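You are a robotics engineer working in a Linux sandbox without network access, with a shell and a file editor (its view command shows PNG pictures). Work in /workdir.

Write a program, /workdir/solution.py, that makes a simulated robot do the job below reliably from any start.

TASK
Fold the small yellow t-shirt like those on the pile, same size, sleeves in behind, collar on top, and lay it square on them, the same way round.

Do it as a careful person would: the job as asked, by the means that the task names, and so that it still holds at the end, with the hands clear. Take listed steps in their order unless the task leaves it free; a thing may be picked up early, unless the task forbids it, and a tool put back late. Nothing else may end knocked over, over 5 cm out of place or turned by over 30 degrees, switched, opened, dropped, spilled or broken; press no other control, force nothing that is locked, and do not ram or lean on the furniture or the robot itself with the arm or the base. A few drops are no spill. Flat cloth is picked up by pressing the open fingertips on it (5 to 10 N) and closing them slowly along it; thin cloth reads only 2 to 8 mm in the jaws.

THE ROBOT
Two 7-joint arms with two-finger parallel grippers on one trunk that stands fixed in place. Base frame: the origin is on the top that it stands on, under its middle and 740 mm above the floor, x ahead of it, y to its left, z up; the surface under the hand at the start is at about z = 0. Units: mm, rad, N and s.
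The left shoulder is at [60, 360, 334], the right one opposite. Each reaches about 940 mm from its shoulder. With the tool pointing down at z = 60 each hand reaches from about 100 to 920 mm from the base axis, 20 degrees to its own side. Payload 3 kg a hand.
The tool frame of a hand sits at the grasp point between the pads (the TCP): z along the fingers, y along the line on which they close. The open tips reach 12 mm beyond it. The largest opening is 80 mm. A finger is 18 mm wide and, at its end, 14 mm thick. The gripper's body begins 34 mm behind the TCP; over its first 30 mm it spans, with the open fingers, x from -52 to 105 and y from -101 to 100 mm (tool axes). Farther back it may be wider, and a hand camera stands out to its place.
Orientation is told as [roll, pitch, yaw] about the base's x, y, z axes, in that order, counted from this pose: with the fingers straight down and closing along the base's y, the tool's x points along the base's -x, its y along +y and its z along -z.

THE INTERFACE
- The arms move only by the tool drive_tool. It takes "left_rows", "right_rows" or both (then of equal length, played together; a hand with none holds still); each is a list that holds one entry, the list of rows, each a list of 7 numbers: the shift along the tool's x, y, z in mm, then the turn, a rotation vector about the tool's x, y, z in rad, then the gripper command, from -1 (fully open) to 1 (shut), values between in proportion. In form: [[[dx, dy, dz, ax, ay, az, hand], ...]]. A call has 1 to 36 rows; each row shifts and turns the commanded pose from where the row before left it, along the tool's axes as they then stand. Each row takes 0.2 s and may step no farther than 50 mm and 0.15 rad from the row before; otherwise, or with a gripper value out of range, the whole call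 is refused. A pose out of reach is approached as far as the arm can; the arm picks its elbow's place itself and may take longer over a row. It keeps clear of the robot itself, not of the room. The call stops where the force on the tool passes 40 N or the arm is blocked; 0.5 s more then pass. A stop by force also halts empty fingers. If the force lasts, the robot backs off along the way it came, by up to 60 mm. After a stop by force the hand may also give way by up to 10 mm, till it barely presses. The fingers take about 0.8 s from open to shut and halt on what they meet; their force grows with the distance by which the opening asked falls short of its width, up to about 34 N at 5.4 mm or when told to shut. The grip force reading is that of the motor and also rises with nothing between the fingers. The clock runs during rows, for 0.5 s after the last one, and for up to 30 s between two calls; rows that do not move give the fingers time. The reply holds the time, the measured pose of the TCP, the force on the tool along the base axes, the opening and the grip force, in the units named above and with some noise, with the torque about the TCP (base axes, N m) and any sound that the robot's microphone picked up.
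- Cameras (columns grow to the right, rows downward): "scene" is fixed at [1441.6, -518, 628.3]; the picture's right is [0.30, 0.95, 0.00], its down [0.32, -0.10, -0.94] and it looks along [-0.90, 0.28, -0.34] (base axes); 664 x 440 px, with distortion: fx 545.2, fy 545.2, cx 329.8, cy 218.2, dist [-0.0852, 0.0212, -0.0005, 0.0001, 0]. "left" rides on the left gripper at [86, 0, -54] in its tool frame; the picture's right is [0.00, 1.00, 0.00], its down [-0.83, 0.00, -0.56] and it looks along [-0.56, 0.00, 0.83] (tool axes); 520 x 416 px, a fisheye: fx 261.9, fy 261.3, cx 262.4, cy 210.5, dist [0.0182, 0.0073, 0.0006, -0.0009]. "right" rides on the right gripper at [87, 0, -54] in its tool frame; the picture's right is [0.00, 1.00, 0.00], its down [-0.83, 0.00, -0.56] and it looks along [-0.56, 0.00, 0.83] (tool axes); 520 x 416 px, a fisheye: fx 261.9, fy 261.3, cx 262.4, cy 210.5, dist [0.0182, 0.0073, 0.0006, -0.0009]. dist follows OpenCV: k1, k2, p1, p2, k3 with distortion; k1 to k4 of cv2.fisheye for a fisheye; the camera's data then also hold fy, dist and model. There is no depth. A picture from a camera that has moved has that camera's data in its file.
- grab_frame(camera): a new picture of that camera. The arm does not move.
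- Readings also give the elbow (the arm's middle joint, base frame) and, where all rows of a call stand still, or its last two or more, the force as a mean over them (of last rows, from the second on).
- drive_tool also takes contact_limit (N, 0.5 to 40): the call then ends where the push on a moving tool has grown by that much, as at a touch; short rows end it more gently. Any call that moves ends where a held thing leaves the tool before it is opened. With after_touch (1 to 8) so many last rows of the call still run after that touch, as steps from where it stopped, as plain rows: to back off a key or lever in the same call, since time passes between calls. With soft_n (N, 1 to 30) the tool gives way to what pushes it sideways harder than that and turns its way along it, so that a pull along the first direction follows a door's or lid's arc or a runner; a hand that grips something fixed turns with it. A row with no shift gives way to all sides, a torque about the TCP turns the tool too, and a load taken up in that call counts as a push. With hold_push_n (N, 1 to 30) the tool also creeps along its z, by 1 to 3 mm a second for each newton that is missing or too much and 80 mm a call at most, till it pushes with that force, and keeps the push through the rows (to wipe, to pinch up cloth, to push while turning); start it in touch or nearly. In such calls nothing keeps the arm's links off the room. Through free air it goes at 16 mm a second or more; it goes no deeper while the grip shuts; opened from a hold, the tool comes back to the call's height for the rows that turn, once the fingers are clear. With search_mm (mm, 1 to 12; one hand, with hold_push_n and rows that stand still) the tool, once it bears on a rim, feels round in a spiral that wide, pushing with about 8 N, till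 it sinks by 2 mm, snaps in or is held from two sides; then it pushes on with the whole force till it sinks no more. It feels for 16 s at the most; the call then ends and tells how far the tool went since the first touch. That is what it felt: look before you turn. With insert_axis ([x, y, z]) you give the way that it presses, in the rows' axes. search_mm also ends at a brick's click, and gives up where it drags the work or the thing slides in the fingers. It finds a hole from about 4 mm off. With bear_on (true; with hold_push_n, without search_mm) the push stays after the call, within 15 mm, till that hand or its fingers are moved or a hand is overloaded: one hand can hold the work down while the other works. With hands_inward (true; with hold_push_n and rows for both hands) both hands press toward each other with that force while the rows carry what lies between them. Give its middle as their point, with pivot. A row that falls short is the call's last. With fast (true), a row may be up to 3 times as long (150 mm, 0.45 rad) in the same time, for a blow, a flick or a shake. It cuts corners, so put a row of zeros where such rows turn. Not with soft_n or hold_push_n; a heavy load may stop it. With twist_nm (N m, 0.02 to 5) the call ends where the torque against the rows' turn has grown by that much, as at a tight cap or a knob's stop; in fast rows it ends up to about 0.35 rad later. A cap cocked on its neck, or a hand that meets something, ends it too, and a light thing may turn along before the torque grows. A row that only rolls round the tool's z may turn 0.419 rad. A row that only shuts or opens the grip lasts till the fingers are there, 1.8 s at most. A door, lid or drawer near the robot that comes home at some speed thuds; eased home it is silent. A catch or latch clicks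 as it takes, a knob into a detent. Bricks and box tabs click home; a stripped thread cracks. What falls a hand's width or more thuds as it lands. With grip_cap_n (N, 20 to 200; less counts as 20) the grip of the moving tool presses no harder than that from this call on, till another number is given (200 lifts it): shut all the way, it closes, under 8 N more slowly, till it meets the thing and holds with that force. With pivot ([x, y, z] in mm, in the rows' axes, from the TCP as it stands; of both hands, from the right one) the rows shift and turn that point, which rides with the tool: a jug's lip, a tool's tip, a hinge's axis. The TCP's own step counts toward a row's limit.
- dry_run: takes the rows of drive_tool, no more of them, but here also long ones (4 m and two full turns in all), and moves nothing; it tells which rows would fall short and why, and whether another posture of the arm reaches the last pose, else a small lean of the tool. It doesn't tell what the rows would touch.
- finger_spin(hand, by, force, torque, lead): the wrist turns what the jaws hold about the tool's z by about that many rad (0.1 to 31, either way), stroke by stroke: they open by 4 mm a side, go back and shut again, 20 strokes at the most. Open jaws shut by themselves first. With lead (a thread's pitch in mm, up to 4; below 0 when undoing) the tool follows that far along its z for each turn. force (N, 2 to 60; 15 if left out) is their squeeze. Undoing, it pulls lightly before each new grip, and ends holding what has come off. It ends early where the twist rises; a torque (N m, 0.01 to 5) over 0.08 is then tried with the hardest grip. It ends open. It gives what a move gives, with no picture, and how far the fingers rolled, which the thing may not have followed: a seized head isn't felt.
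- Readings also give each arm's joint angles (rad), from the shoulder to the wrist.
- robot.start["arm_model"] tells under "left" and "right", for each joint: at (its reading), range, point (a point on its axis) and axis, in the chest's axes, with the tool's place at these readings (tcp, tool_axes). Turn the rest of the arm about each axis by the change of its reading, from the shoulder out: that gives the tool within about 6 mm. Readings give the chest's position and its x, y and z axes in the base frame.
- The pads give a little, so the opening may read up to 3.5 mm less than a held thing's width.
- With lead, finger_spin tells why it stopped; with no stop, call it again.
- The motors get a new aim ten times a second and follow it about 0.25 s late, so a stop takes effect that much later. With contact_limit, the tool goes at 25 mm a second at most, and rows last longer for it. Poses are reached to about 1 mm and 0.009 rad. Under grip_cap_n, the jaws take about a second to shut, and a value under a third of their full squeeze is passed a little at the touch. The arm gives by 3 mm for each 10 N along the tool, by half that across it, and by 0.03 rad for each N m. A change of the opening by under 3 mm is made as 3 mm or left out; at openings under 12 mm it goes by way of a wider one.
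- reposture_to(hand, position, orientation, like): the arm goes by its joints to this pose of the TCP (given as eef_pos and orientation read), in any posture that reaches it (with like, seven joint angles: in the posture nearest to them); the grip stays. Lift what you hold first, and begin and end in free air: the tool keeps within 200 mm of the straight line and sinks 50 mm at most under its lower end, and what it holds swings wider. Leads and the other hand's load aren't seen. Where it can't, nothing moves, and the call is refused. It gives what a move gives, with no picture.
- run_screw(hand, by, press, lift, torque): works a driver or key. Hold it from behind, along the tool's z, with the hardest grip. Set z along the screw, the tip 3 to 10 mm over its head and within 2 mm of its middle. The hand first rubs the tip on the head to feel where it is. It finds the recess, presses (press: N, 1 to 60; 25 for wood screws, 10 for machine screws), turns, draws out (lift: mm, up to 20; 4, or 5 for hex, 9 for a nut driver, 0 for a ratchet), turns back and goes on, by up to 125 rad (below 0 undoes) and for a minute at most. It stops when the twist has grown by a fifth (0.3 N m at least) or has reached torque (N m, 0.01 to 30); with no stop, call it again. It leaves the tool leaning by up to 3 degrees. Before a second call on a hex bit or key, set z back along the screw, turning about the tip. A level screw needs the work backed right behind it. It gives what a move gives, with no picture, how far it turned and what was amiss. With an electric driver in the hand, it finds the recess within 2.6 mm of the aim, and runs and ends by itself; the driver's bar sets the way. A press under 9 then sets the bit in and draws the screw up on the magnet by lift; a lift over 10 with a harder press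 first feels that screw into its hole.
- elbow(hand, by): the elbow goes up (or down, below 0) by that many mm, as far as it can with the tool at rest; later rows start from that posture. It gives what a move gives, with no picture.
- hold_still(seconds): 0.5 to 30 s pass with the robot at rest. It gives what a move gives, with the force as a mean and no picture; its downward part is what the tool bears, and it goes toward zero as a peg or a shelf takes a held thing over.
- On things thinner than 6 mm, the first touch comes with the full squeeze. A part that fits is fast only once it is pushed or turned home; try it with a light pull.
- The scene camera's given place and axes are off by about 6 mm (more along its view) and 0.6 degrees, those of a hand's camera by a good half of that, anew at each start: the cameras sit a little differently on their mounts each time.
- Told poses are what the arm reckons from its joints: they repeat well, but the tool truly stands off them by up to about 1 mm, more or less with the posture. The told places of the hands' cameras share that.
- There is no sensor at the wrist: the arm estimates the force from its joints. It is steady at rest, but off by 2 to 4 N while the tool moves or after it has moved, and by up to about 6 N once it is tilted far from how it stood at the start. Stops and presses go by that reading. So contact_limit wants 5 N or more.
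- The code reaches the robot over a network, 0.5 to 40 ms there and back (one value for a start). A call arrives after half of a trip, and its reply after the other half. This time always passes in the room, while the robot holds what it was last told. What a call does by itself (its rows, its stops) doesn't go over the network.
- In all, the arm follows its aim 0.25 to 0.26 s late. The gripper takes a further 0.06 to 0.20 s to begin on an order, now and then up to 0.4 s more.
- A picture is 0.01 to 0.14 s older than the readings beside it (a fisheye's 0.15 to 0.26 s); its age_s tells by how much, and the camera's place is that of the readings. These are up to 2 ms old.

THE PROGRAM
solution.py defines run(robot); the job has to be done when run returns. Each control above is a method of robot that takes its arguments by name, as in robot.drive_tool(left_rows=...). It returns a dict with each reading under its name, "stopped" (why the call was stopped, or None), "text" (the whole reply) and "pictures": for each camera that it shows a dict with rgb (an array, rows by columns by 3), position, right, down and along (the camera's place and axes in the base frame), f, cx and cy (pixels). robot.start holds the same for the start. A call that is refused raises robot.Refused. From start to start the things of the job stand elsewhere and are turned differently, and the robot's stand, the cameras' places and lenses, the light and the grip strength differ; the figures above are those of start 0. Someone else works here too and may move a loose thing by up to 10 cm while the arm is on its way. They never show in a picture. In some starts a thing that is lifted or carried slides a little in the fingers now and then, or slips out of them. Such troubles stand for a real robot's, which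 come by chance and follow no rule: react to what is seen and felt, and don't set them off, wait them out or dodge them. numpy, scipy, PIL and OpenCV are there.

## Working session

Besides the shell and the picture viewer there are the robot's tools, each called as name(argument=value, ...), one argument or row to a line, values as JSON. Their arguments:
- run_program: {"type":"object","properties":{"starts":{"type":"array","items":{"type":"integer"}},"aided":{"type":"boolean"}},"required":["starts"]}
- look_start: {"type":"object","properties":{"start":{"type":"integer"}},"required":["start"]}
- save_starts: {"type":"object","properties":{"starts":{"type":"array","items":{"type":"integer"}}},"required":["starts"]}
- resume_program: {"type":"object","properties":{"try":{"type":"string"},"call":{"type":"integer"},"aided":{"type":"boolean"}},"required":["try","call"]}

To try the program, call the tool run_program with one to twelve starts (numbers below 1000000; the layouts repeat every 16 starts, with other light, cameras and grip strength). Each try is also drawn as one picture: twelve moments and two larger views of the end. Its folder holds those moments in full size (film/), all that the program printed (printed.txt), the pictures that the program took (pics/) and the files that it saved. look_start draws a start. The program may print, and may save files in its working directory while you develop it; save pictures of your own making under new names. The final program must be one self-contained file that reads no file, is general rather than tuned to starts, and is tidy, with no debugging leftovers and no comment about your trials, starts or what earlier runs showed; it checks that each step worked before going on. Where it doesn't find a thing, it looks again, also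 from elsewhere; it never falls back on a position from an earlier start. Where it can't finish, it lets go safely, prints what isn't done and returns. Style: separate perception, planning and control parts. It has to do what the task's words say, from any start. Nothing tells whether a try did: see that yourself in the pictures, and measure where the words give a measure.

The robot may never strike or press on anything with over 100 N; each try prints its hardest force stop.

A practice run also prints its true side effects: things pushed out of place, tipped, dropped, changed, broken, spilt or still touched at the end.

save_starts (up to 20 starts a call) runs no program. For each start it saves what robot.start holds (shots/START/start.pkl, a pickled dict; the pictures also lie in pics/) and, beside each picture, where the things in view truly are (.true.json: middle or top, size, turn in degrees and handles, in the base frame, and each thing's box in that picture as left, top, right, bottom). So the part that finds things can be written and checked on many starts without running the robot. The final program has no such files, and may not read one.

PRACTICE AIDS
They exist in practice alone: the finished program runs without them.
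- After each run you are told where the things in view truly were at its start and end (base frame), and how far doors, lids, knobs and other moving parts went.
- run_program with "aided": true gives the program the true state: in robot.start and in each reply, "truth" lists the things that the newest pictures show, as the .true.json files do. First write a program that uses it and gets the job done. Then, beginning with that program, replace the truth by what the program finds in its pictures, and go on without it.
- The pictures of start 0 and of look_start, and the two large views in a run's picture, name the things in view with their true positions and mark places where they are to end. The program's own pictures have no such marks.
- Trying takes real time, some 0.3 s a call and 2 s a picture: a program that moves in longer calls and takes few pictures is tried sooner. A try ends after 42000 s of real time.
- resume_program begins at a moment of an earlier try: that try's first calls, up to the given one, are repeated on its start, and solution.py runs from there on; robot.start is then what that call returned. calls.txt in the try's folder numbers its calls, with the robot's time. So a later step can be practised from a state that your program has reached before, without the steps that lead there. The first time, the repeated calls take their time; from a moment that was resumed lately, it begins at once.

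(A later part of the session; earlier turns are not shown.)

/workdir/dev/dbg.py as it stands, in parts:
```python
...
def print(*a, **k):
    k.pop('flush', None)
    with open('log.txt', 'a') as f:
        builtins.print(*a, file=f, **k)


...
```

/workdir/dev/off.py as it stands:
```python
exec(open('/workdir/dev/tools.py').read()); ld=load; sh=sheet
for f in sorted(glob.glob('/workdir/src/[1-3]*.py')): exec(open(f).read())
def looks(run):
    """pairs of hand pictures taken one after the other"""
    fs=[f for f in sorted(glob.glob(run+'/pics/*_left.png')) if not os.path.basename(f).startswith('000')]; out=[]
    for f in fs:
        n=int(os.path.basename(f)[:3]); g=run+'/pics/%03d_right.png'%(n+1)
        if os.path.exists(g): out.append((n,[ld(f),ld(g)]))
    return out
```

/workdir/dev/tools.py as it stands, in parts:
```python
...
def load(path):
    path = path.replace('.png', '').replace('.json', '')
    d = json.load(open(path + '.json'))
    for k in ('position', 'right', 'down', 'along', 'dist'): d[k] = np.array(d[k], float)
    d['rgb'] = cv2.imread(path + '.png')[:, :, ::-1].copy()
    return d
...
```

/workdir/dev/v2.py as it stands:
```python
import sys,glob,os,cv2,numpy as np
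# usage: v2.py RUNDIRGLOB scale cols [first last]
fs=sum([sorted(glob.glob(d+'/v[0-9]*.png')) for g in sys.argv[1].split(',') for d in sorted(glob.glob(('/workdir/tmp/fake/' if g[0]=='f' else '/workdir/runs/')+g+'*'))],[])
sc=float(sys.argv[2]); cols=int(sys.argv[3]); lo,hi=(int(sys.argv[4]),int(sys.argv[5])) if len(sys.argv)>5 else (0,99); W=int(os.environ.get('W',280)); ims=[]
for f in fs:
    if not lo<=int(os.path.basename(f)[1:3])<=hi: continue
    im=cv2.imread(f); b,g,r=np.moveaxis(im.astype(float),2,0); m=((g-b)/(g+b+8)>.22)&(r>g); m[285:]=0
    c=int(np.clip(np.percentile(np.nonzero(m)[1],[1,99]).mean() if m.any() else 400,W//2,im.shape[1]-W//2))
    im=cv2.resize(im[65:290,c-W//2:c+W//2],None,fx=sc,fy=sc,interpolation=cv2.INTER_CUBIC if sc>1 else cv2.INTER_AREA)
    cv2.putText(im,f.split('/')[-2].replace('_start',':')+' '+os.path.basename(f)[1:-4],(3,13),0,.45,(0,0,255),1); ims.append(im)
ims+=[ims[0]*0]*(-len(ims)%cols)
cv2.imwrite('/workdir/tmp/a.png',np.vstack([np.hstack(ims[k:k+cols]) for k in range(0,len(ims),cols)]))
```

```bash
cd /workdir && cat sim/u.py sim/scan.py; sed -n 1,60p sim/acts.py
```

```text
"""Folding and landing trials without arms."""
from acts import *
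from scipy.spatial.transform import Slerp
P6 = {h: np.array([300., 0, 300, 0, 0, 0]) for h in HANDS}


def frame(p): return rpy(yaw=p[3]) @ Rotation.from_rotvec([p[4], p[5], 0]).as_matrix()


def mv(ways, speed=240.):
    track = {h: [P6[h]] for h in ways}
    for pts in zip(*ways.values()):
        goal = dict(zip(ways, pts))
        n = max(1, int(np.ceil(max(max(norm(goal[h][:3] - track[h][-1][:3]) / speed, norm(goal[h][3:] - track[h][-1][3:]) / .55) for h in ways) / .04)))
        for h in ways: track[h] += list(np.linspace(track[h][-1], goal[h], n + 1)[1:])
    for h in ways:
        t = np.array([track[h][0]] * 3 + track[h] + [track[h][-1]] * 10); track[h] = ndimage.uniform_filter1d(t, 6, axis=0, mode='nearest')
    for row in zip(*track.values()):
        for h, p in zip(ways, row): P6[h] = p; G[h].aim(p[:3], frame(p))
        K.advance(2)


def pair(path, span, out=0., a=np.pi / 2):
    return {h: [np.r_[np.array(p[:2]) + SIDE[h] * (p[4] if len(p) > 4 else span) / 2 * heading(a), p[2], a - np.pi * (h == 'left'), SIDE[h] * p[3], out] for p in path] for h in HANDS}


def nip(pts, a, gap=44, out=0., floor=0, most=12):
    for h, p in zip(HANDS, pts):
        n = K.layers_at(p) * 2 // K.LAYERS
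        P6[h] = np.array([p[0], p[1], floor + 12 + min(n, 10) * 1.8, a - np.pi * (h == 'left'), 0, out])
        G[h].take(P6[h][:3], frame(P6[h]), gap, most * K.LAYERS // 2)
    for s in np.linspace(0, 1, 9)[1:]:
        for h in HANDS: G[h].shut(s); G[h].aim(P6[h][:3], frame(P6[h]))
        K.advance(2)


TABLE = ((-485, 0, -20), (1000, 3000, 20), 0)
ZP = [(215, 190, 0), (150, 165, .3), (105, 105, .5), (70, 58, .6), (30, 36, .6), (0, 28, .6)]


def wrapped(s, c, r):
    """cloth coordinate s folded under at c with radius r: position and drop"""
    c0 = c - np.pi * r / 2; t = np.clip((s - c0) / r, 0, np.pi)
    return np.minimum(s, c0) + r * np.sin(t) - np.maximum(s - c0 - np.pi * r, 0), t


def strip(c_hem, c_top, x0=100):
    """face up, collar at -x"""
    v, u = UV.T; c = c_hem + (c_top - c_hem) * u / 400; r = np.where(v > 0, 7., 10.)
    p, t = wrapped(abs(v), c, r); off = K.SIDE * K.Q[0] / 2
    K.place(np.column_stack([x0 + 420 - u, np.sign(v) * (p + off * np.sin(t)), 24 - r * (1 - np.cos(t)) + off * np.cos(t)]))
    for g in G.values(): g.drop()
    K.set_boxes([((0, 0, -500), (3000, 3000, 500), 0)]); settle()


def width(u0, u1):
    m = (UV[:, 1] >= u0) & (UV[:, 1] <= u1); return np.ptp(X[m, 1])


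def report():
    pts = to_mm(np.argwhere(picture()[1]))
    return 'hem %d mid %d top %d | x %d..%d hemx %d neck %d | %s' % (width(0, 40), width(185, 225), width(330, 420), X[:, 0].min() - 300, X[:, 0].max() - 300, X[UV[:, 1] < 5, 0].mean() - 300, X[KEYS[4], 0] - 300, measure())


LAND = [(-100, 290, .75), (-95, 255, .7), (-50, 215, .7), (0, 170, .7), (55, 118, .7), (90, 85, .7), (108, 74, .7)]


def carry(u=205, span=125, out=-.25, land=LAND, speed=100, tag='', hang=False, gap=50):
    g = where(0, u); g[1] = (X[abs(UV[:, 1] - u) < 25, 1].min() + X[abs(UV[:, 1] - u) < 25, 1].max()) / 2
    nip([g + [0, span / 2], g - [0, span / 2]], np.pi / 2, gap, out)
    mv(pair([(*g, 120, 0), (*g, 320, 0)], span, out), 140)
    mv(pair([(300 + land[0][0] + 60, 0, 340, land[0][2])], span, out), 200)
    K.set_boxes([((0, 0, -500), (3000, 3000, 500), 0), ((300, 0, 0), (114, 94, 42), 0)])
    mv(pair([(300 + land[0][0], 0, *land[0][1:])], span, out), 120)
    tips = np.abs(X[KEYS[:2], 1]).mean()
    if hang: shot(tag + ' hang', 1)
    mv(pair([(300 + p[0], 0, *p[1:]) for p in land[1:]], span, out), speed)
    release(*HANDS); print('%-28s tips %d' % (tag, tips), report(), flush=True)
    SHOTS.append((K.top_view((300, 0), 340, 1.6), tag))


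def mid(u):
    g = where(0, u); m = abs(UV[:, 1] - u) < 25; g[1] = (X[m, 1].min() + X[m, 1].max()) / 2
    return g


def side(tag):
    x = X[:, :3].astype(float); c = (x[:, 0].min() + x[:, 0].max()) / 2
    scr = np.column_stack([(x[:, 0] - c) / 2 + 106, 200 - x[:, 2] / 2, 2000 + x[:, 1]])
    m, col, _ = K.draw(scr, np.array([0, -1e5, 0]), (212, 212)); im = np.zeros((212, 212, 3), np.uint8); im[:] = (100, 125, 170); im[m] = col
    SHOTS.append((im, tag))


def roll(path, u=205, span=125, out=-.25, tag='', film=False, speed=140):
    g = mid(u); nip([g + [0, span / 2], g - [0, span / 2]], np.pi / 2, 50, out)
    path = [(g[0] + p[0], g[1], *p[1:]) for p in path]
    for part in ([[p] for p in path] if film else [path]):
        mv(pair(part, span, out), speed)
        if film: side('')
    release(*HANDS); print('%-28s' % tag, report(), flush=True); SHOTS.append((K.top_view(None, 340, 1.6), tag))


def carry2(d=50, span=125, out=-.25, tag='', film=False, tilt=.2):
    g = mid(380); g[0] = X[:, 0].min() + d; nip([g + [0, span / 2], g - [0, span / 2]], np.pi / 2, 56, out)
    mv(pair([(g[0] + 20, g[1], 100, 0), (g[0] + 80, g[1], 280, tilt)], span, out), 140)
    mv(pair([(400, 0, 280, tilt)], span, out), 200)
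    if film: side('hang')
    K.set_boxes([((0, 0, -500), (3000, 3000, 500), 0), ((300, 0, 0), (114, 94, 42), 0)])
    L = 215 - d; e = 186 + d
    for p in [(405, 50 + L), (405 - .35 * L, 50 + .75 * L), (e + 25, 50 + .35 * L), (e + 8, 72)]:
        mv(pair([(p[0], 0, p[1], tilt)], span, out), 100)
        if film: side('')
    release(*HANDS); print('%-28s' % tag, report(), flush=True); SHOTS.append((K.top_view((300, 0), 340, 1.6), tag))


def turn_all(a):
    x = X[:, :3].astype(float); c = (x.min(0) + x.max(0))[:2] / 2; x[:, :2] = turned(x[:, :2] - c, a) + [300, 0]; X[:, :3] = x; V[:] = 0


def half(uc=192):
    """face up, collar at -y, hem folded under"""
    v, u = UV.T; p, t = wrapped(420 - u, 420 - uc, 6.); off = K.SIDE * K.Q[0] / 2
    K.place(np.column_stack([270 - v, -(110 - p - off * np.sin(t)), 16 - 6 * (1 - np.cos(t)) + off * np.cos(t)]))
    for g in G.values(): g.drop()
    K.set_boxes([TABLE]); settle()


def zpass(pts, zp=ZP, out=0., tag='Z'):
    pts = sorted(pts, key=lambda p: -p[1]); span = norm(pts[0] - pts[1]); y = (pts[0] + pts[1])[1] / 2
    nip(pts, np.pi / 2, 44, out)
    mv(pair([(pts[0][0], y, 100, 0), (430, y, 400, 0), (565, y, 370, 0), (565, y, 230, 0), (475 - zp[0][0], y, zp[0][1], 0)], span, out))
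    mv(pair([(475 - a, y, z, t) for a, z, t in zp[1:]], span, out), 130); release(*HANDS)
    turn_all(-np.pi / 2); K.set_boxes([((0, 0, -500), (3000, 3000, 500), 0)]); print('%-28s' % tag, report()); SHOTS.append((K.top_view(None, 340, 1.6), tag))
import sys, json; sys.path.insert(0,'/workdir/sim')
from u import *
def trial(p, tag=''):
    K.material(p['b'],p['mu'],.7,squeeze=p['sq']); strip(p['ch'],p['ct']); r=dict(w0=width(0,40),w1=width(185,225),w2=width(330,420))
    g=mid(p['u']); span=r['w1']-2*p['inset']; out=-.25; nip([g+[0,span/2],g-[0,span/2]],np.pi/2,p['gap'],out)
    mv(pair([(*g,60,0)],span,out),140); span+=p['dspan']; out+=p['dout']
    mv(pair([(*g,120,0),(*g,320,0)],span,out),140); t=p['tilt']; s0=p['s0']
    mv(pair([(300+s0,0,320,t)],span,out),200)
    K.set_boxes([((0,0,-500),(3000,3000,500),0),((300,0,0),(114,94,42),0)])
    a=np.linspace(0,np.pi/2,8); e=p['round']
    mv(pair([(300+s0+(88-s0)*np.sin(k)**e,0,74+(p['z0']-74)*abs(np.cos(k))**e,t+(.6-t)*k/a[-1]) for k in a],span,out),p['speed'])
    release(*HANDS); m=picture()[1]; pts=to_mm(np.argwhere(m))
    r.update(hem=width(0,60),mid=width(185,225),top=width(330,420),fill=m.sum()*4/np.prod(np.ptp(pts,axis=0)+2),z=X[:,2].max(),L=np.ptp(pts[:,0]),W=np.ptp(pts[:,1]))
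    SHOTS.append((K.top_view((300,0),340,1.6),tag)); return {k:float(v) for k,v in r.items()}
R=dict(b=(16,22),mu=(.4,.9),sq=(.1,.4),ch=(70,100),ct=(80,105),u=(185,215),inset=(15,42),gap=(30,60),dspan=(-15,8),dout=(-.3,.3),tilt=(0,.8),s0=(-160,-95),z0=(210,270),round=(1,2.4),speed=(70,200))
if __name__=='__main__':
    rng=np.random.default_rng(int(sys.argv[1])); t0=time.time()
    while time.time()-t0<float(sys.argv[2]):
        p={k:float(rng.uniform(*v)) for k,v in R.items()}; print(json.dumps([p,trial(p)]),flush=True)
"""Actions without arms."""
import numpy as np, cv2, sys, time
from scipy import ndimage
import cloth as K
from cloth import X, V, UV, KEYS
exec(open('/workdir/src/10_geometry.py').read()); exec(open('/workdir/dev/cam.py').read()); exec(open('/workdir/src/25_pattern.py').read())
G = {h: K.Grip() for h in HANDS}; POSE = {h: np.array([300., 0, 300, 0]) for h in HANDS}
RNG = np.random.default_rng(0); SHOTS = []


def reset(seed, edge=500, vary=True):
    global RNG
    RNG = np.random.default_rng(seed)
    for g in G.values(): g.drop()
    K.set_boxes([((0, 0, -500), (3000, 3000, 500), 0)])
    if vary: K.material(RNG.uniform(15, 24), RNG.uniform(.35, .8), RNG.uniform(.5, .9))
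    K.crumple(RNG)
    K.set_boxes([((edge - 1000, 0, -20), (1000, 3000, 20), 0)])


def settle(most=1.2):
    for k in range(int(most / .1)):
        K.advance(5)
        if k and np.abs(V[:, :3]).max() < 25: break


def move(ways, speed=240.):
    """ways: hand -> list of (x, y, z[, yaw])"""
    track = {h: [POSE[h]] for h in ways}
    for pts in zip(*ways.values()):
        goal = {h: np.r_[p, track[h][-1][len(p):]] for h, p in zip(ways, pts)}
        n = max(1, int(np.ceil(max(max(norm(goal[h][:3] - track[h][-1][:3]) / speed, abs(goal[h][3] - track[h][-1][3]) / .68) for h in ways) / .04)))
        for h in ways: track[h] += list(np.linspace(track[h][-1], goal[h], n + 1)[1:])
    for h in ways:
        t = np.array([track[h][0]] * 3 + track[h] + [track[h][-1]] * 10); track[h] = ndimage.uniform_filter1d(t, 6, axis=0, mode='nearest')
    for row in zip(*track.values()):
        for h, p in zip(ways, row): POSE[h] = p; G[h].aim(p[:3], rpy(0, 0, p[3]))
        K.advance(2)


def pinch(grabs, gap=44, most=None):
    for h, (p, yaw) in grabs.items():
        n = K.layers_at(p) * 2 // K.LAYERS; floor = 0
        POSE[h] = np.array([p[0], p[1], 12 + min(n, 6) * 1.8 + floor, yaw])
        G[h].take(POSE[h][:3], rpy(0, 0, yaw), gap, (most or RNG.choice([2, 4, 4])) * K.LAYERS // 2)
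    for s in np.linspace(0, 1, 9)[1:]:
        for h in grabs: G[h].shut(s); G[h].aim(POSE[h][:3], rpy(0, 0, POSE[h][3]))
        K.advance(2)
    return all(len(G[h].idx) for h in grabs)


def release(*hands):
    for h in hands: G[h].drop()
    settle()


def picture():
    x = X[:, :3].astype(float); shape = (int((BOX[1] - BOX[0]) / RES), int((BOX[3] - BOX[2]) / RES))
    scr = np.column_stack([to_cell(x[:, :2])[:, ::-1], 2000 - x[:, 2]])
    m, col, _ = K.draw(scr, np.array([0, 0, 1e5]), shape)
```

View /workdir/start0/pics/000_scene.png

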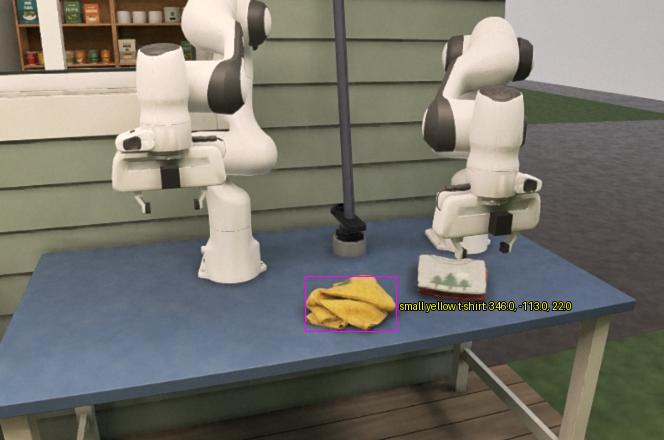

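```bash
cd /workdir && python3 dev/v2.py 016 0.62 7 && cp tmp/a.png tmp/b.png && python3 dev/v2.py 017,018,019,020,021,022 0.8 6; cat runs/016_start12/log.txt | head -60; cat runs/022_start12/log.txt
```

```text
table {'front': np.float64(516.0), 'right': np.float64(-786.0), 'left': np.float64(698.0)}
   truth [[305, 46, 3], [255, 11, 2], [218, 74, 1], [316, -92, 2]] neck [217, -24, 2] open 0.22 top 65.0
white {'left': 0.0}
white #10 t=12.5 real=20 l: [394, 263, 53] F[0.7, -0.3, 2.6] w0.0 r: [400, -330, 440] F[0.2, -1.0, -1.8] w44.1
white up #11 t=13.4 real=22 l: [393, 264, 129] F[-1.1, -0.6, 0.3] w0.0 r: [400, -330, 440] F[0.6, -0.8, -1.5] w44.1
look 0 score -536 flap 0.54 #18 t=20.1 real=34 l: [339, 144, 430] F[-1.8, 0.0, -1.2] w44.3 r: [339, -117, 430] F[1.4, -1.9, 0.0] w44.1
   truth [[305, 46, 3], [255, 11, 2], [218, 74, 1], [316, -92, 2]] neck [217, -24, 2] open 0.22 top 65.0
   !! #22 stopped in row 3 (right hand): the held thing left the tool; the commanded pose is now the measured one [339.0, 143.8, 429.6] [303.8, -122.2, 43.8]
TROUBLE a move fell short: stopped in row 3 (right hand): the held thing left the tool; the commanded pose is now the measured one
trouble #22 t=27.6 real=183 l: [339, 144, 430] F[-1.2, 0.3, -0.7] w44.3 r: [304, -122, 44] F[0.9, -1.2, -1.6] w0.0
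look 1 score -559 flap 0.56 #27 t=31.6 real=199 l: [338, 144, 429] F[0.7, 0.0, 0.0] w44.3 r: [340, -117, 430] F[-0.7, -1.4, -1.7] w44.1
   truth [[309, 47, 2], [256, 10, 2], [218, 74, 1], [332, -92, 2]] neck [221, -26, 2] open 0.23 top 62.0
   !! #33 stopped in row 7 (left hand): the force on the tool passed its limit at 40 N (the readings are from after the stop); the [344.2, 40.3, 12.9] [306.0, -154.6, 44.1]
   !! #34 stopped in row 2 (left hand): the force on the tool passed its limit at 40 N (the readings are from after the stop); the [344.4, 40.3, 13.0] [306.0, -154.6, 44.1]
pinched span None #35 t=45.7 real=557 l: [344, 40, 13] F[-0.5, 0.3, 0.7] w0.0 r: [306, -155, 44] F[0.1, 0.0, -0.8] w4.9
lifted #36 t=49.2 real=669 l: [429, -134, 480] F[-1.1, 0.9, -0.1] w0.0 r: [428, -524, 481] F[1.1, 0.2, -0.5] w4.9
stretched 370 #36 t=49.2 real=669 l: [429, -134, 480] F[-1.1, 0.9, -0.1] w0.0 r: [428, -524, 481] F[1.1, 0.2, -0.5] w4.9
   truth [[463, -468, 349], [425, -408, 260], [397, -491, 133], [506, -479, 320]] neck [435, -528, 205] open 0.12 top 485.0
laid #38 t=55.1 real=870 l: [161, -145, 45] F[-0.9, -1.0, 1.0] w0.0 r: [161, -516, 44] F[-1.4, 1.4, -0.4] w4.2
look 2 score -235 flap 0.56 #41 t=58.1 real=921 l: [340, -199, 431] F[-1.2, 0.8, -1.1] w43.9 r: [338, -459, 430] F[-0.5, -2.2, -0.6] w44.3
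   truth [[263, -440, 15], [343, -399, 2], [406, -497, 1], [309, -459, 21]] neck [388, -551, 33] open 0.32 top 52.0
pinched span None #48 t=76.0 real=1267 l: [322, -412, 17] F[-2.5, 1.3, 2.6] w4.2 r: [391, -601, 45] F[2.5, -0.6, -0.6] w2.9
lifted #49 t=79.1 real=1330 l: [430, -230, 481] F[-0.5, 1.3, -0.5] w4.2 r: [430, -429, 480] F[-0.9, -1.9, -0.6] w2.9
stretched 379 #56 t=84.0 real=1424 l: [429, -121, 480] F[-0.3, -6.2, -0.4] w4.2 r: [430, -539, 480] F[1.1, 5.4, -0.7] w2.9
   truth [[424, -162, 219], [438, -105, 461], [453, -421, 340], [395, -510, 231]] neck [433, -511, 478] open 0.17 top 490.0
laid #58 t=89.3 real=1534 l: [156, -140, 24] F[-0.4, -0.8, 2.3] w4.2 r: [154, -519, 24] F[0.1, -1.4, 0.9] w2.9
   ~ elbow left t 93.8 [0.7, 0.3, 0.5, 1.4, -0.2, 1.5, -0.4]
look 3 score 406 flap 0.27 #62 t=93.8 real=1571 l: [340, -200, 430] F[-0.8, -1.6, -0.5] w44.1 r: [340, -458, 429] F[-0.1, -2.0, -1.7] w44.3
   truth [[405, -159, 2], [168, -123, 6], [296, -427, 22], [364, -521, 6]] neck [121, -482, 16] open 0.62 top 34.0
pinched span None #66 t=102.8 real=1668 l: [389, -176, 15] F[-1.6, -1.5, 1.8] w3.6 r: [356, -501, 16] F[-0.9, 0.2, 0.7] w3.0
lifted #67 t=105.7 real=1725 l: [429, -167, 481] F[-1.3, 0.3, -1.3] w3.6 r: [428, -492, 479] F[1.3, 1.8, 0.0] w3.0
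stretched 345 #69 t=107.1 real=1745 l: [429, -137, 481] F[-1.2, -6.7, -0.1] w3.6 r: [429, -524, 479] F[0.8, 5.3, -1.5] w3.0
   truth [[430, -116, 466], [425, -111, 191], [390, -366, 66], [429, -533, 467]] neck [432, -467, 237] open 0.13 top 482.0
laid #71 t=112.9 real=1857 l: [178, -158, 24] F[0.9, 0.5, 0.4] w3.6 r: [178, -503, 22] F[-2.3, -1.6, -2.8] w2.9
look 4 score 751 flap 0.02 #74 t=117.0 real=1892 l: [340, -202, 430] F[-0.3, -0.4, 0.5] w43.5 r: [339, -459, 428] F[-1.3, -2.4, 0.7] w44.3
   truth [[150, -147, 15], [435, -84, 3], [538, -360, -74], [164, -495, 8]] neck [401, -518, 2] open 0.92 top 24.0
pinched span 368 #78 t=130.0 real=2017 l: [375, -113, 15] F[-0.4, 0.2, 2.0] w4.4 r: [471, -470, 15] F[0.8, -0.9, 0.6] w3.2
lifted #79 t=132.7 real=2065 l: [430, -146, 400] F[-0.5, -1.0, -0.2] w4.4 r: [428, -514, 400] F[0.3, -0.2, -3.3] w3.2
   truth [[414, -114, 175], [434, -128, 344], [451, -465, 235], [398, -448, 88]] neck [418, -538, 318] open 0.16 top 403.0
laid #81 t=137.6 real=2155 l: [162, -146, 23] F[-0.8, -0.5, -0.2] w4.4 r: [161, -513, 24] F[0.5, -2.0, -1.5] w3.0
   truth [[366, -113, 2], [208, -128, 7], [308, -459, 15], [447, -452, 6]] neck [216, -538, 6] open 0.68 top 26.0
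   truth [[366, -113, 2], [208, -128, 7], [308, -459, 15], [447, -452, 6]] neck [216, -538, 6] open 0.68 top 26.0
   strain 0.53 l q[ 0.8  0.2 -0.3] real[ 0.8  0.2 -0.3] r q[-0.2 -0.3  0.9] real[-0.1 -0.3  0.9]
touched #5 t=148.2 real=31 l: [311, -133, 15] F[-0.6, 0.9, 0.9] w44.5 r: [331, -496, 17] F[1.8, -1.8, 1.3] w44.3
   !! #6 stopped in row 1 (right hand): the force on the tool passed its limit at 49 N (the readings are from after the stop); th [311.4, -133.3, 15.6] [331.1, -496.6, 16.7]
closed #6 t=148.8 real=37 l: [311, -133, 16] F[-0.5, -0.6, 0.0] w44.5 r: [331, -497, 17] F[-1.9, 0.7, 3.7] w44.1
again #7 t=150.7 real=62 l: [311, -134, 16] F[-0.7, -0.7, 0.4] w3.4 r: [331, -496, 17] F[-2.0, -0.9, 2.1] w3.4
lifted #8 t=153.4 real=104 l: [430, -101, 400] F[-0.9, -0.7, -0.7] w3.4 r: [430, -468, 400] F[-0.8, 0.9, -2.4] w3.4
   strain 0.56 l q[ 0.7  0.4 -0.1] real[ 0.7  0.4 -0.1] r q[-0.1 -0.3 -0.2] real[-0.1 -0.3 -0.2]
drawn #9 t=157.2 real=154 l: [260, -103, 190] F[0.0, -1.0, -0.7] w3.4 r: [261, -468, 189] F[0.6, -2.1, 0.2] w3.4
   strain 0.04 l q[0.5 0.4 0.2] real[0.5 0.4 0.2] r q[ 0.  -0.3 -0.1] real[ 0.  -0.3 -0.1]
   strain 0.00 l q[0.5 0.3 0.2] real[0.5 0.3 0.2] r q[ 0.  -0.2 -0. ] real[-0.  -0.2 -0. ]
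laid #15 t=160.9 real=211 l: [476, -102, 28] F[-0.6, -2.2, 1.0] w3.4 r: [476, -468, 27] F[-1.3, -1.3, 0.0] w3.4
   strain 0.00 l q[0.5 0.2 0.1] real[0.5 0.3 0.1] r q[ 0.  -0.2 -0. ] real[-0.  -0.2 -0. ]
   box 409.0 165.0 full 423.0 169.0 angle -89.2 centre [ 393. -295.]
   truth [[429, -88, 8], [375, -85, 2], [471, -408, 1], [384, -428, 10]] neck [378, -508, 2] open 0.5 top 28.0
   strain 0.21 l q[ 1.3 -0.1 -0.2] real[ 1.3 -0.1 -0.2] r q[ 0.6 -0.4  0.3] real[ 0.6 -0.3  0.3]
touched #25 t=176.1 real=280 l: [332, -285, 19] F[-1.0, -0.2, 0.7] w50.4 r: [452, -283, 19] F[0.4, -0.3, 1.2] w50.4
closed #26 t=181.8 real=367 l: [331, -286, 19] F[-0.9, -0.6, 3.9] w6.5 r: [452, -283, 19] F[-1.6, -3.3, 6.2] w7.0
   strain 0.13 l q[ 1.9 -0.6 -0.8] real[ 1.8 -0.6 -0.8] r q[ 0.6 -0.4 -0. ] real[ 0.6 -0.4 -0. ]
hung #28 t=184.8 real=414 l: [329, -245, 320] F[-1.2, 0.2, -3.5] w6.3 r: [454, -243, 319] F[0.2, -0.6, -0.2] w6.8
   strain 0.27 l q[ 1.6 -0.8 -0.6] real[ 1.7 -0.8 -0.6] r q[ 0.6 -0.1  0.3] real[ 0.6 -0.1  0.3]
   strain 0.32 l q[ 1.1 -0.8 -0.6] real[ 1.1 -0.8 -0.6] r q[0.9 0.1 0.6] real[0.8 0.1 0.6]
   ~ elbow left t 192.8 [0.3, -0.8, -0.2, 2.7, -0.1, 1.4, -1.3]
   strain 0.49 l q[ 0.4 -0.3  0. ] real[ 0.4 -0.3  0. ] r q[0.9 0.2 1. ] real[0.9 0.2 1. ]
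   strain 0.12 l q[ 0.4 -0.5  0.2] real[ 0.4 -0.4  0.2] r q[0.9 0.2 0.8] real[0.9 0.1 0.8]
   strain 0.04 l q[ 0.4 -0.4  0.4] real[ 0.3 -0.4  0.4] r q[0.8 0.1 0.8] real[0.8 0.1 0.7]
put #41 t=200.6 real=654 l: [412, 325, 74] F[-0.9, -1.9, 2.9] w4.8 r: [412, 200, 73] F[-1.6, -2.6, -0.1] w4.9
   strain 0.05 l q[ 0.4 -0.4  0.3] real[ 0.4 -0.4  0.3] r q[0.9 0.  0.6] real[0.9 0.  0.6]
   truth [[247, 177, 43], [229, 357, 52], [233, 273, 43], [244, 236, 51]] neck [191, 289, 44] open 0.33 top 80.0
   box 224.0 202.0 full 231.0 227.0 angle -2.4 centre [310. 264.]
pile (304, 263, 90)
```

View /workdir/tmp/b.png

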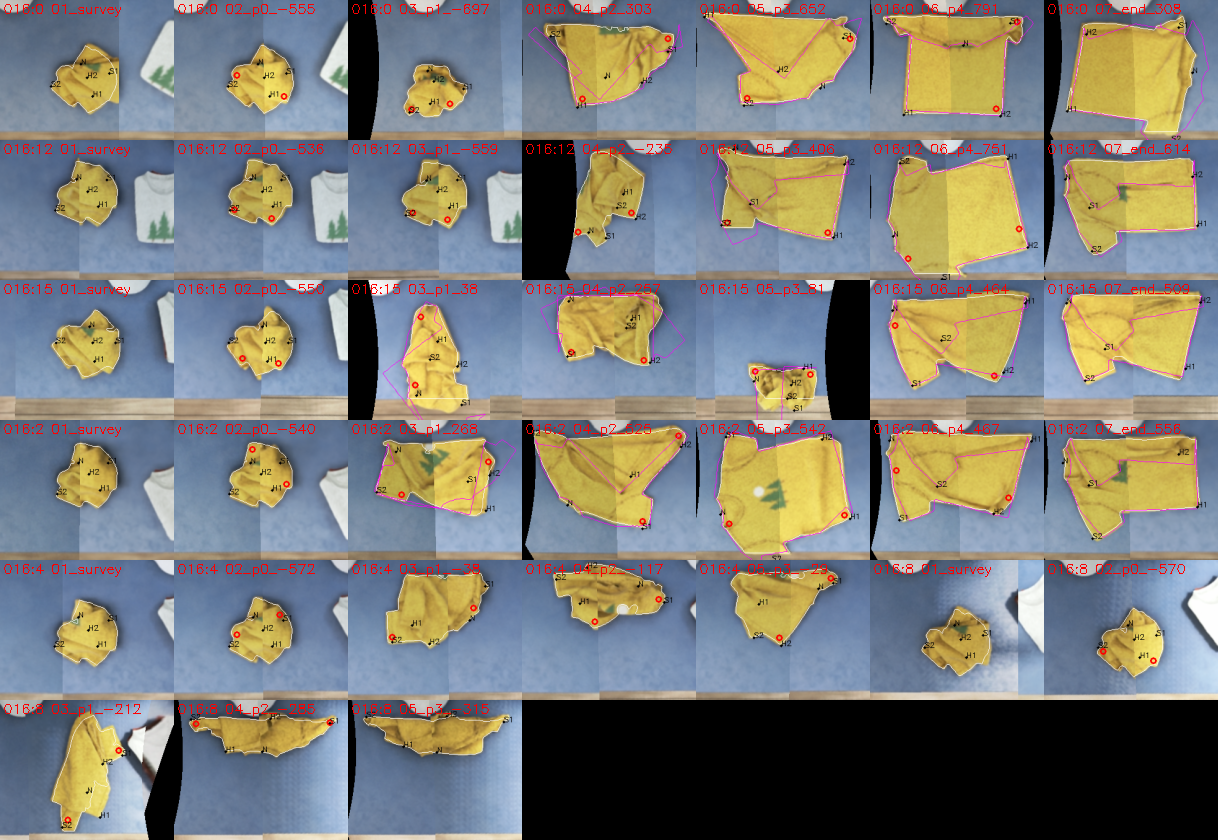

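View /workdir/tmp/a.png

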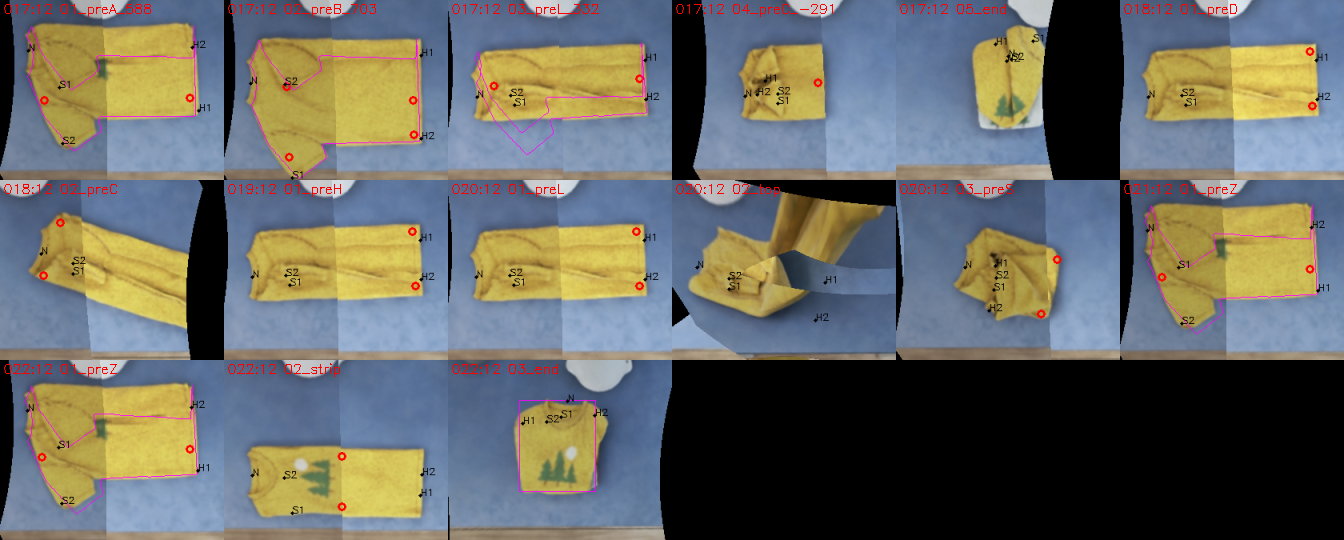

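```bash
cd /workdir && rm -rf tmp/src_old2 && cp -r src tmp/src_old2 && cat tmp/t.py && python3 - <<'E'
import json
for k in (0,3,6,15):
    for t in json.load(open(f'/workdir/shots/{k}/pics/000_scene.true.json'))['things']:
        if 'yellow' not in t['name']: print(k,t)
    d=json.load(open(f'/workdir/shots/{k}/pics/000_scene.true.json')); print({a:b for a,b in d.items() if a!='things'})
E
cat dev/tools.py; cat dev/fitreal.py; ls runs/023_start16 runs/023_start16/pics
```

```text
exec(open('/workdir/dev/off.py').read()); import time
PILES = {0:(284,188,60),1:(324,456,86),2:(343,318,113),3:(261,118,115),4:(291,416,117),5:(259,178,71),6:(299,481,85),7:(342,236,83),8:(258,98,123),9:(316,295,64),10:(310,245,77),11:(349,407,86),12:(304,263,90),13:(333,419,66),14:(313,217,83),15:(238,542,98)}
for r in sorted(glob.glob('runs/023*')):
    s=int(r.split('start')[1]); p=PILES[s%16]; L=[ld(f) for f in sorted(glob.glob(r+'/pics/*_left.png'))[1:]]
    T=find_table(View([L[0],ld(sorted(glob.glob(r+'/pics/*_right.png'))[1])])); Q,M=zip(*[find_pile(x,T,42) for x in L])
    print(s,*['|%3d %3d %4.1f %dx%d %.2f'%(*(q.centre-p[:2]),np.degrees(q.angle)-p[2]+90,q.length,q.width,q.fill) if q else '| none' for q in Q],'h %.0f %.0f'%(height_from_two(L[1:],M[1:],30),height_from_two(L[::2],M[::2],30)) if all(Q) else '',p[1]+160-315)
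{'time_s': 0.0}
3 {'name': 'folded white t-shirt', 'centre': [261.0, 118.0, 31.0], 'size': [189.0, 229.0, 21.0], 'yaw': 115.0, 'tilt': 0, 'foot_top_z': [21.0, 42.0], 'box': [354, 254, 461, 290]}
{'time_s': 0.0}
6 {'name': 'folded white t-shirt', 'centre': [299.0, 481.0, 31.0], 'size': [189.0, 229.0, 21.0], 'yaw': 85.0, 'tilt': 0, 'foot_top_z': [21.0, 42.0], 'box': [396, 333, 588, 432]}
6 {'name': 'folded red t-shirt', 'centre': [289.0, 494.0, 10.0], 'size': [189.0, 229.0, 21.0], 'yaw': 82.0, 'tilt': 0, 'foot_top_z': [-2.0, 22.0], 'box': [401, 383, 593, 448]}
{'time_s': 0.0}
15 {'name': 'folded white t-shirt', 'centre': [238.0, 542.0, 31.0], 'size': [189.0, 229.0, 21.0], 'yaw': 98.0, 'tilt': 0, 'foot_top_z': [21.0, 42.0], 'box': [460, 293, 594, 362]}
15 {'name': 'folded red t-shirt', 'centre': [224.0, 543.0, 10.0], 'size': [189.0, 229.0, 21.0], 'yaw': 95.0, 'tilt': 0, 'foot_top_z': [-2.0, 22.0], 'box': [462, 303, 591, 371]}
{'time_s': 0.0}
import json, glob, os, sys, pickle
exec(open('/workdir/dev/base.py').read()); exec(open('/workdir/dev/cam.py').read())
def load(path):
    path = path.replace('.png', '').replace('.json', '')
    d = json.load(open(path + '.json'))
    for k in ('position', 'right', 'down', 'along', 'dist'): d[k] = np.array(d[k], float)
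    d['rgb'] = cv2.imread(path + '.png')[:, :, ::-1].copy()
    return d
def sheet(ims, cols, out='/workdir/tmp/a.png', labels=None, scale=1.0):
    ims = [cv2.resize(i, None, fx=scale, fy=scale, interpolation=cv2.INTER_AREA if scale < 1 else cv2.INTER_CUBIC) if scale != 1 else i for i in ims]
    H = max(i.shape[0] for i in ims); W = max(i.shape[1] for i in ims)
    rows = -(-len(ims) // cols)
    S = np.zeros((rows * H, cols * W, 3), np.uint8)
    for n, i in enumerate(ims):
        r, c = divmod(n, cols)
        if i.ndim == 2: i = np.dstack([i] * 3)
        S[r * H:r * H + i.shape[0], c * W:c * W + i.shape[1]] = i
        if labels: cv2.putText(S, str(labels[n]), (c * W + 4, r * H + 16), 0, 0.55, (255, 0, 0), 2)
    cv2.imwrite(out, S[:, :, ::-1])
def grid(im, box, res, step=100):
    im = im.copy()
    for x in range(int(np.ceil(box[0] / step)) * step, box[1], step):
        r = int((x - box[0]) / res); im[r, ::3] = 255; cv2.putText(im, str(x), (2, r - 2), 0, 0.35, (255, 255, 255), 1)
    for y in range(int(np.ceil(box[2] / step)) * step, box[3], step):
        c = int((y - box[2]) / res); im[::3, c] = 255; cv2.putText(im, str(y), (c + 2, im.shape[0] - 4), 0, 0.35, (255, 255, 255), 1)
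    return im
def lastrun(n=-1):
    return sorted(glob.glob('/workdir/runs/*'))[n]
exec(open('/workdir/dev/tools.py').read())
exec(open('/workdir/src/10_geometry.py').read()); exec(open('/workdir/src/25_pattern.py').read())
import time
ims=[];labs=[]
for f in sys.argv[2:]:
  for g in sorted(glob.glob('/workdir/runs/'+f+'.png')):
    im=cv2.imread(g)[:,:,::-1].copy(); m=shirt_mask(im); t=time.time(); S=Shape(m); L=fit_shirt(S); t=time.time()-t
    big=cv2.resize(im,None,fx=1.5,fy=1.5,interpolation=cv2.INTER_CUBIC)
    for p,s,b in zip(L.edge,L.seen,L.beyond): cv2.circle(big,tuple(int(v) for v in (to_cell(p)[::-1]+.5)*1.5),1,(255,0,0) if s>.5 else (0,0,0) if b<0 else (255,0,255),-1)
    c=int(np.clip(to_cell(S.centre)[1]*1.5,250,1020)); ims.append(big[60:440,c-250:c+250]); labs.append('%d m%.2f e%.2f t%.2f'%(L.score,L.missing,L.extra,t))
sheet(ims,4,labels=labs,scale=float(sys.argv[1]))
runs/023_start16:
calls.txt
film
film.png
log.txt
pics
printed.txt
solution.py

runs/023_start16/pics:
000_left.json
000_left.png
000_right.json
000_right.png
000_scene.json
000_scene.png
005_left.json
005_left.png
006_right.json
006_right.png
008_left.json
008_left.png
010_left.json
010_left.png
```

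```bash
cd /workdir && python3 tmp/t.py; cat dev/cam.py | sed -n 1,80p | grep -n "def \|BOX" 
```

```text
16 |  2  -4  0.4 220x181 0.94 |  3   0  0.7 220x181 0.94 |  4  -5  0.2 219x183 0.93 h 46 45 33
17 |  4   5  1.3 217x179 0.94 |  4   2  1.1 217x180 0.93 |  3   2  0.6 218x179 0.93 h 31 35 301
18 |  3  -2  1.0 220x181 0.94 |  2  -2  1.0 220x181 0.94 |  2  -5  0.5 221x185 0.93 h 43 42 163
19 |  5   4  0.5 216x178 0.90 |  4   3  1.6 217x177 0.94 |  5   5  0.6 215x178 0.93 h 25 38 -37
20 |  0  -7  1.1 219x180 0.94 |  3  -6  1.3 219x180 0.94 |  3  -9  1.0 220x182 0.93 h 39 37 261
21 |  2  -4  1.1 217x179 0.94 |  2  -7  1.3 219x178 0.93 |  2  -2  0.9 218x179 0.93 h 14 19 23
22 |  0   2  0.5 218x179 0.93 |  0   0  0.5 218x179 0.93 |  0  -1  0.4 219x180 0.93 h 40 37 326
25 |  1  -2  1.1 216x179 0.94 |  6  -5  0.9 216x180 0.94 |  2  -3  0.6 216x183 0.92 h 28 36 140
27 | -3  -3  0.8 220x179 0.94 | -2  -2  0.9 221x180 0.93 | -1  -7  0.0 221x182 0.93 h 42 36 252
29 |  4  -3  1.6 216x176 0.94 |  7  -2  1.5 216x176 0.94 |  6   0  1.5 217x177 0.93 h 24 24 264
31 |  1  -3  0.9 217x177 0.94 |  3   0  0.3 217x178 0.93 |  4  -2 -0.3 216x181 0.92 h 44 30 387
8 |  7   1  0.7 218x184 0.92 |  6   3  1.4 219x180 0.93 |  6   3  0.8 218x182 0.93 h 34 48 -57
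3:def project(pic, pts):
24:def rays(pic, px):
33:BOX, RES = (-40, 640, -900, 800), 2.0
36:def ortho(pic, z=0.0, box=BOX, res=RES):
42:def to_mm(rc):
43:    return np.asarray(rc, float) * RES + [BOX[0], BOX[2]]
46:def to_cell(xy):
47:    return (np.asarray(xy, float) - [BOX[0], BOX[2]]) / RES
50:def largest(mask):
57:def shirt_mask(im):
66:def outline(mask):
71:def inward(mask, p, r=45):
76:def tips(mask, r=40):
```

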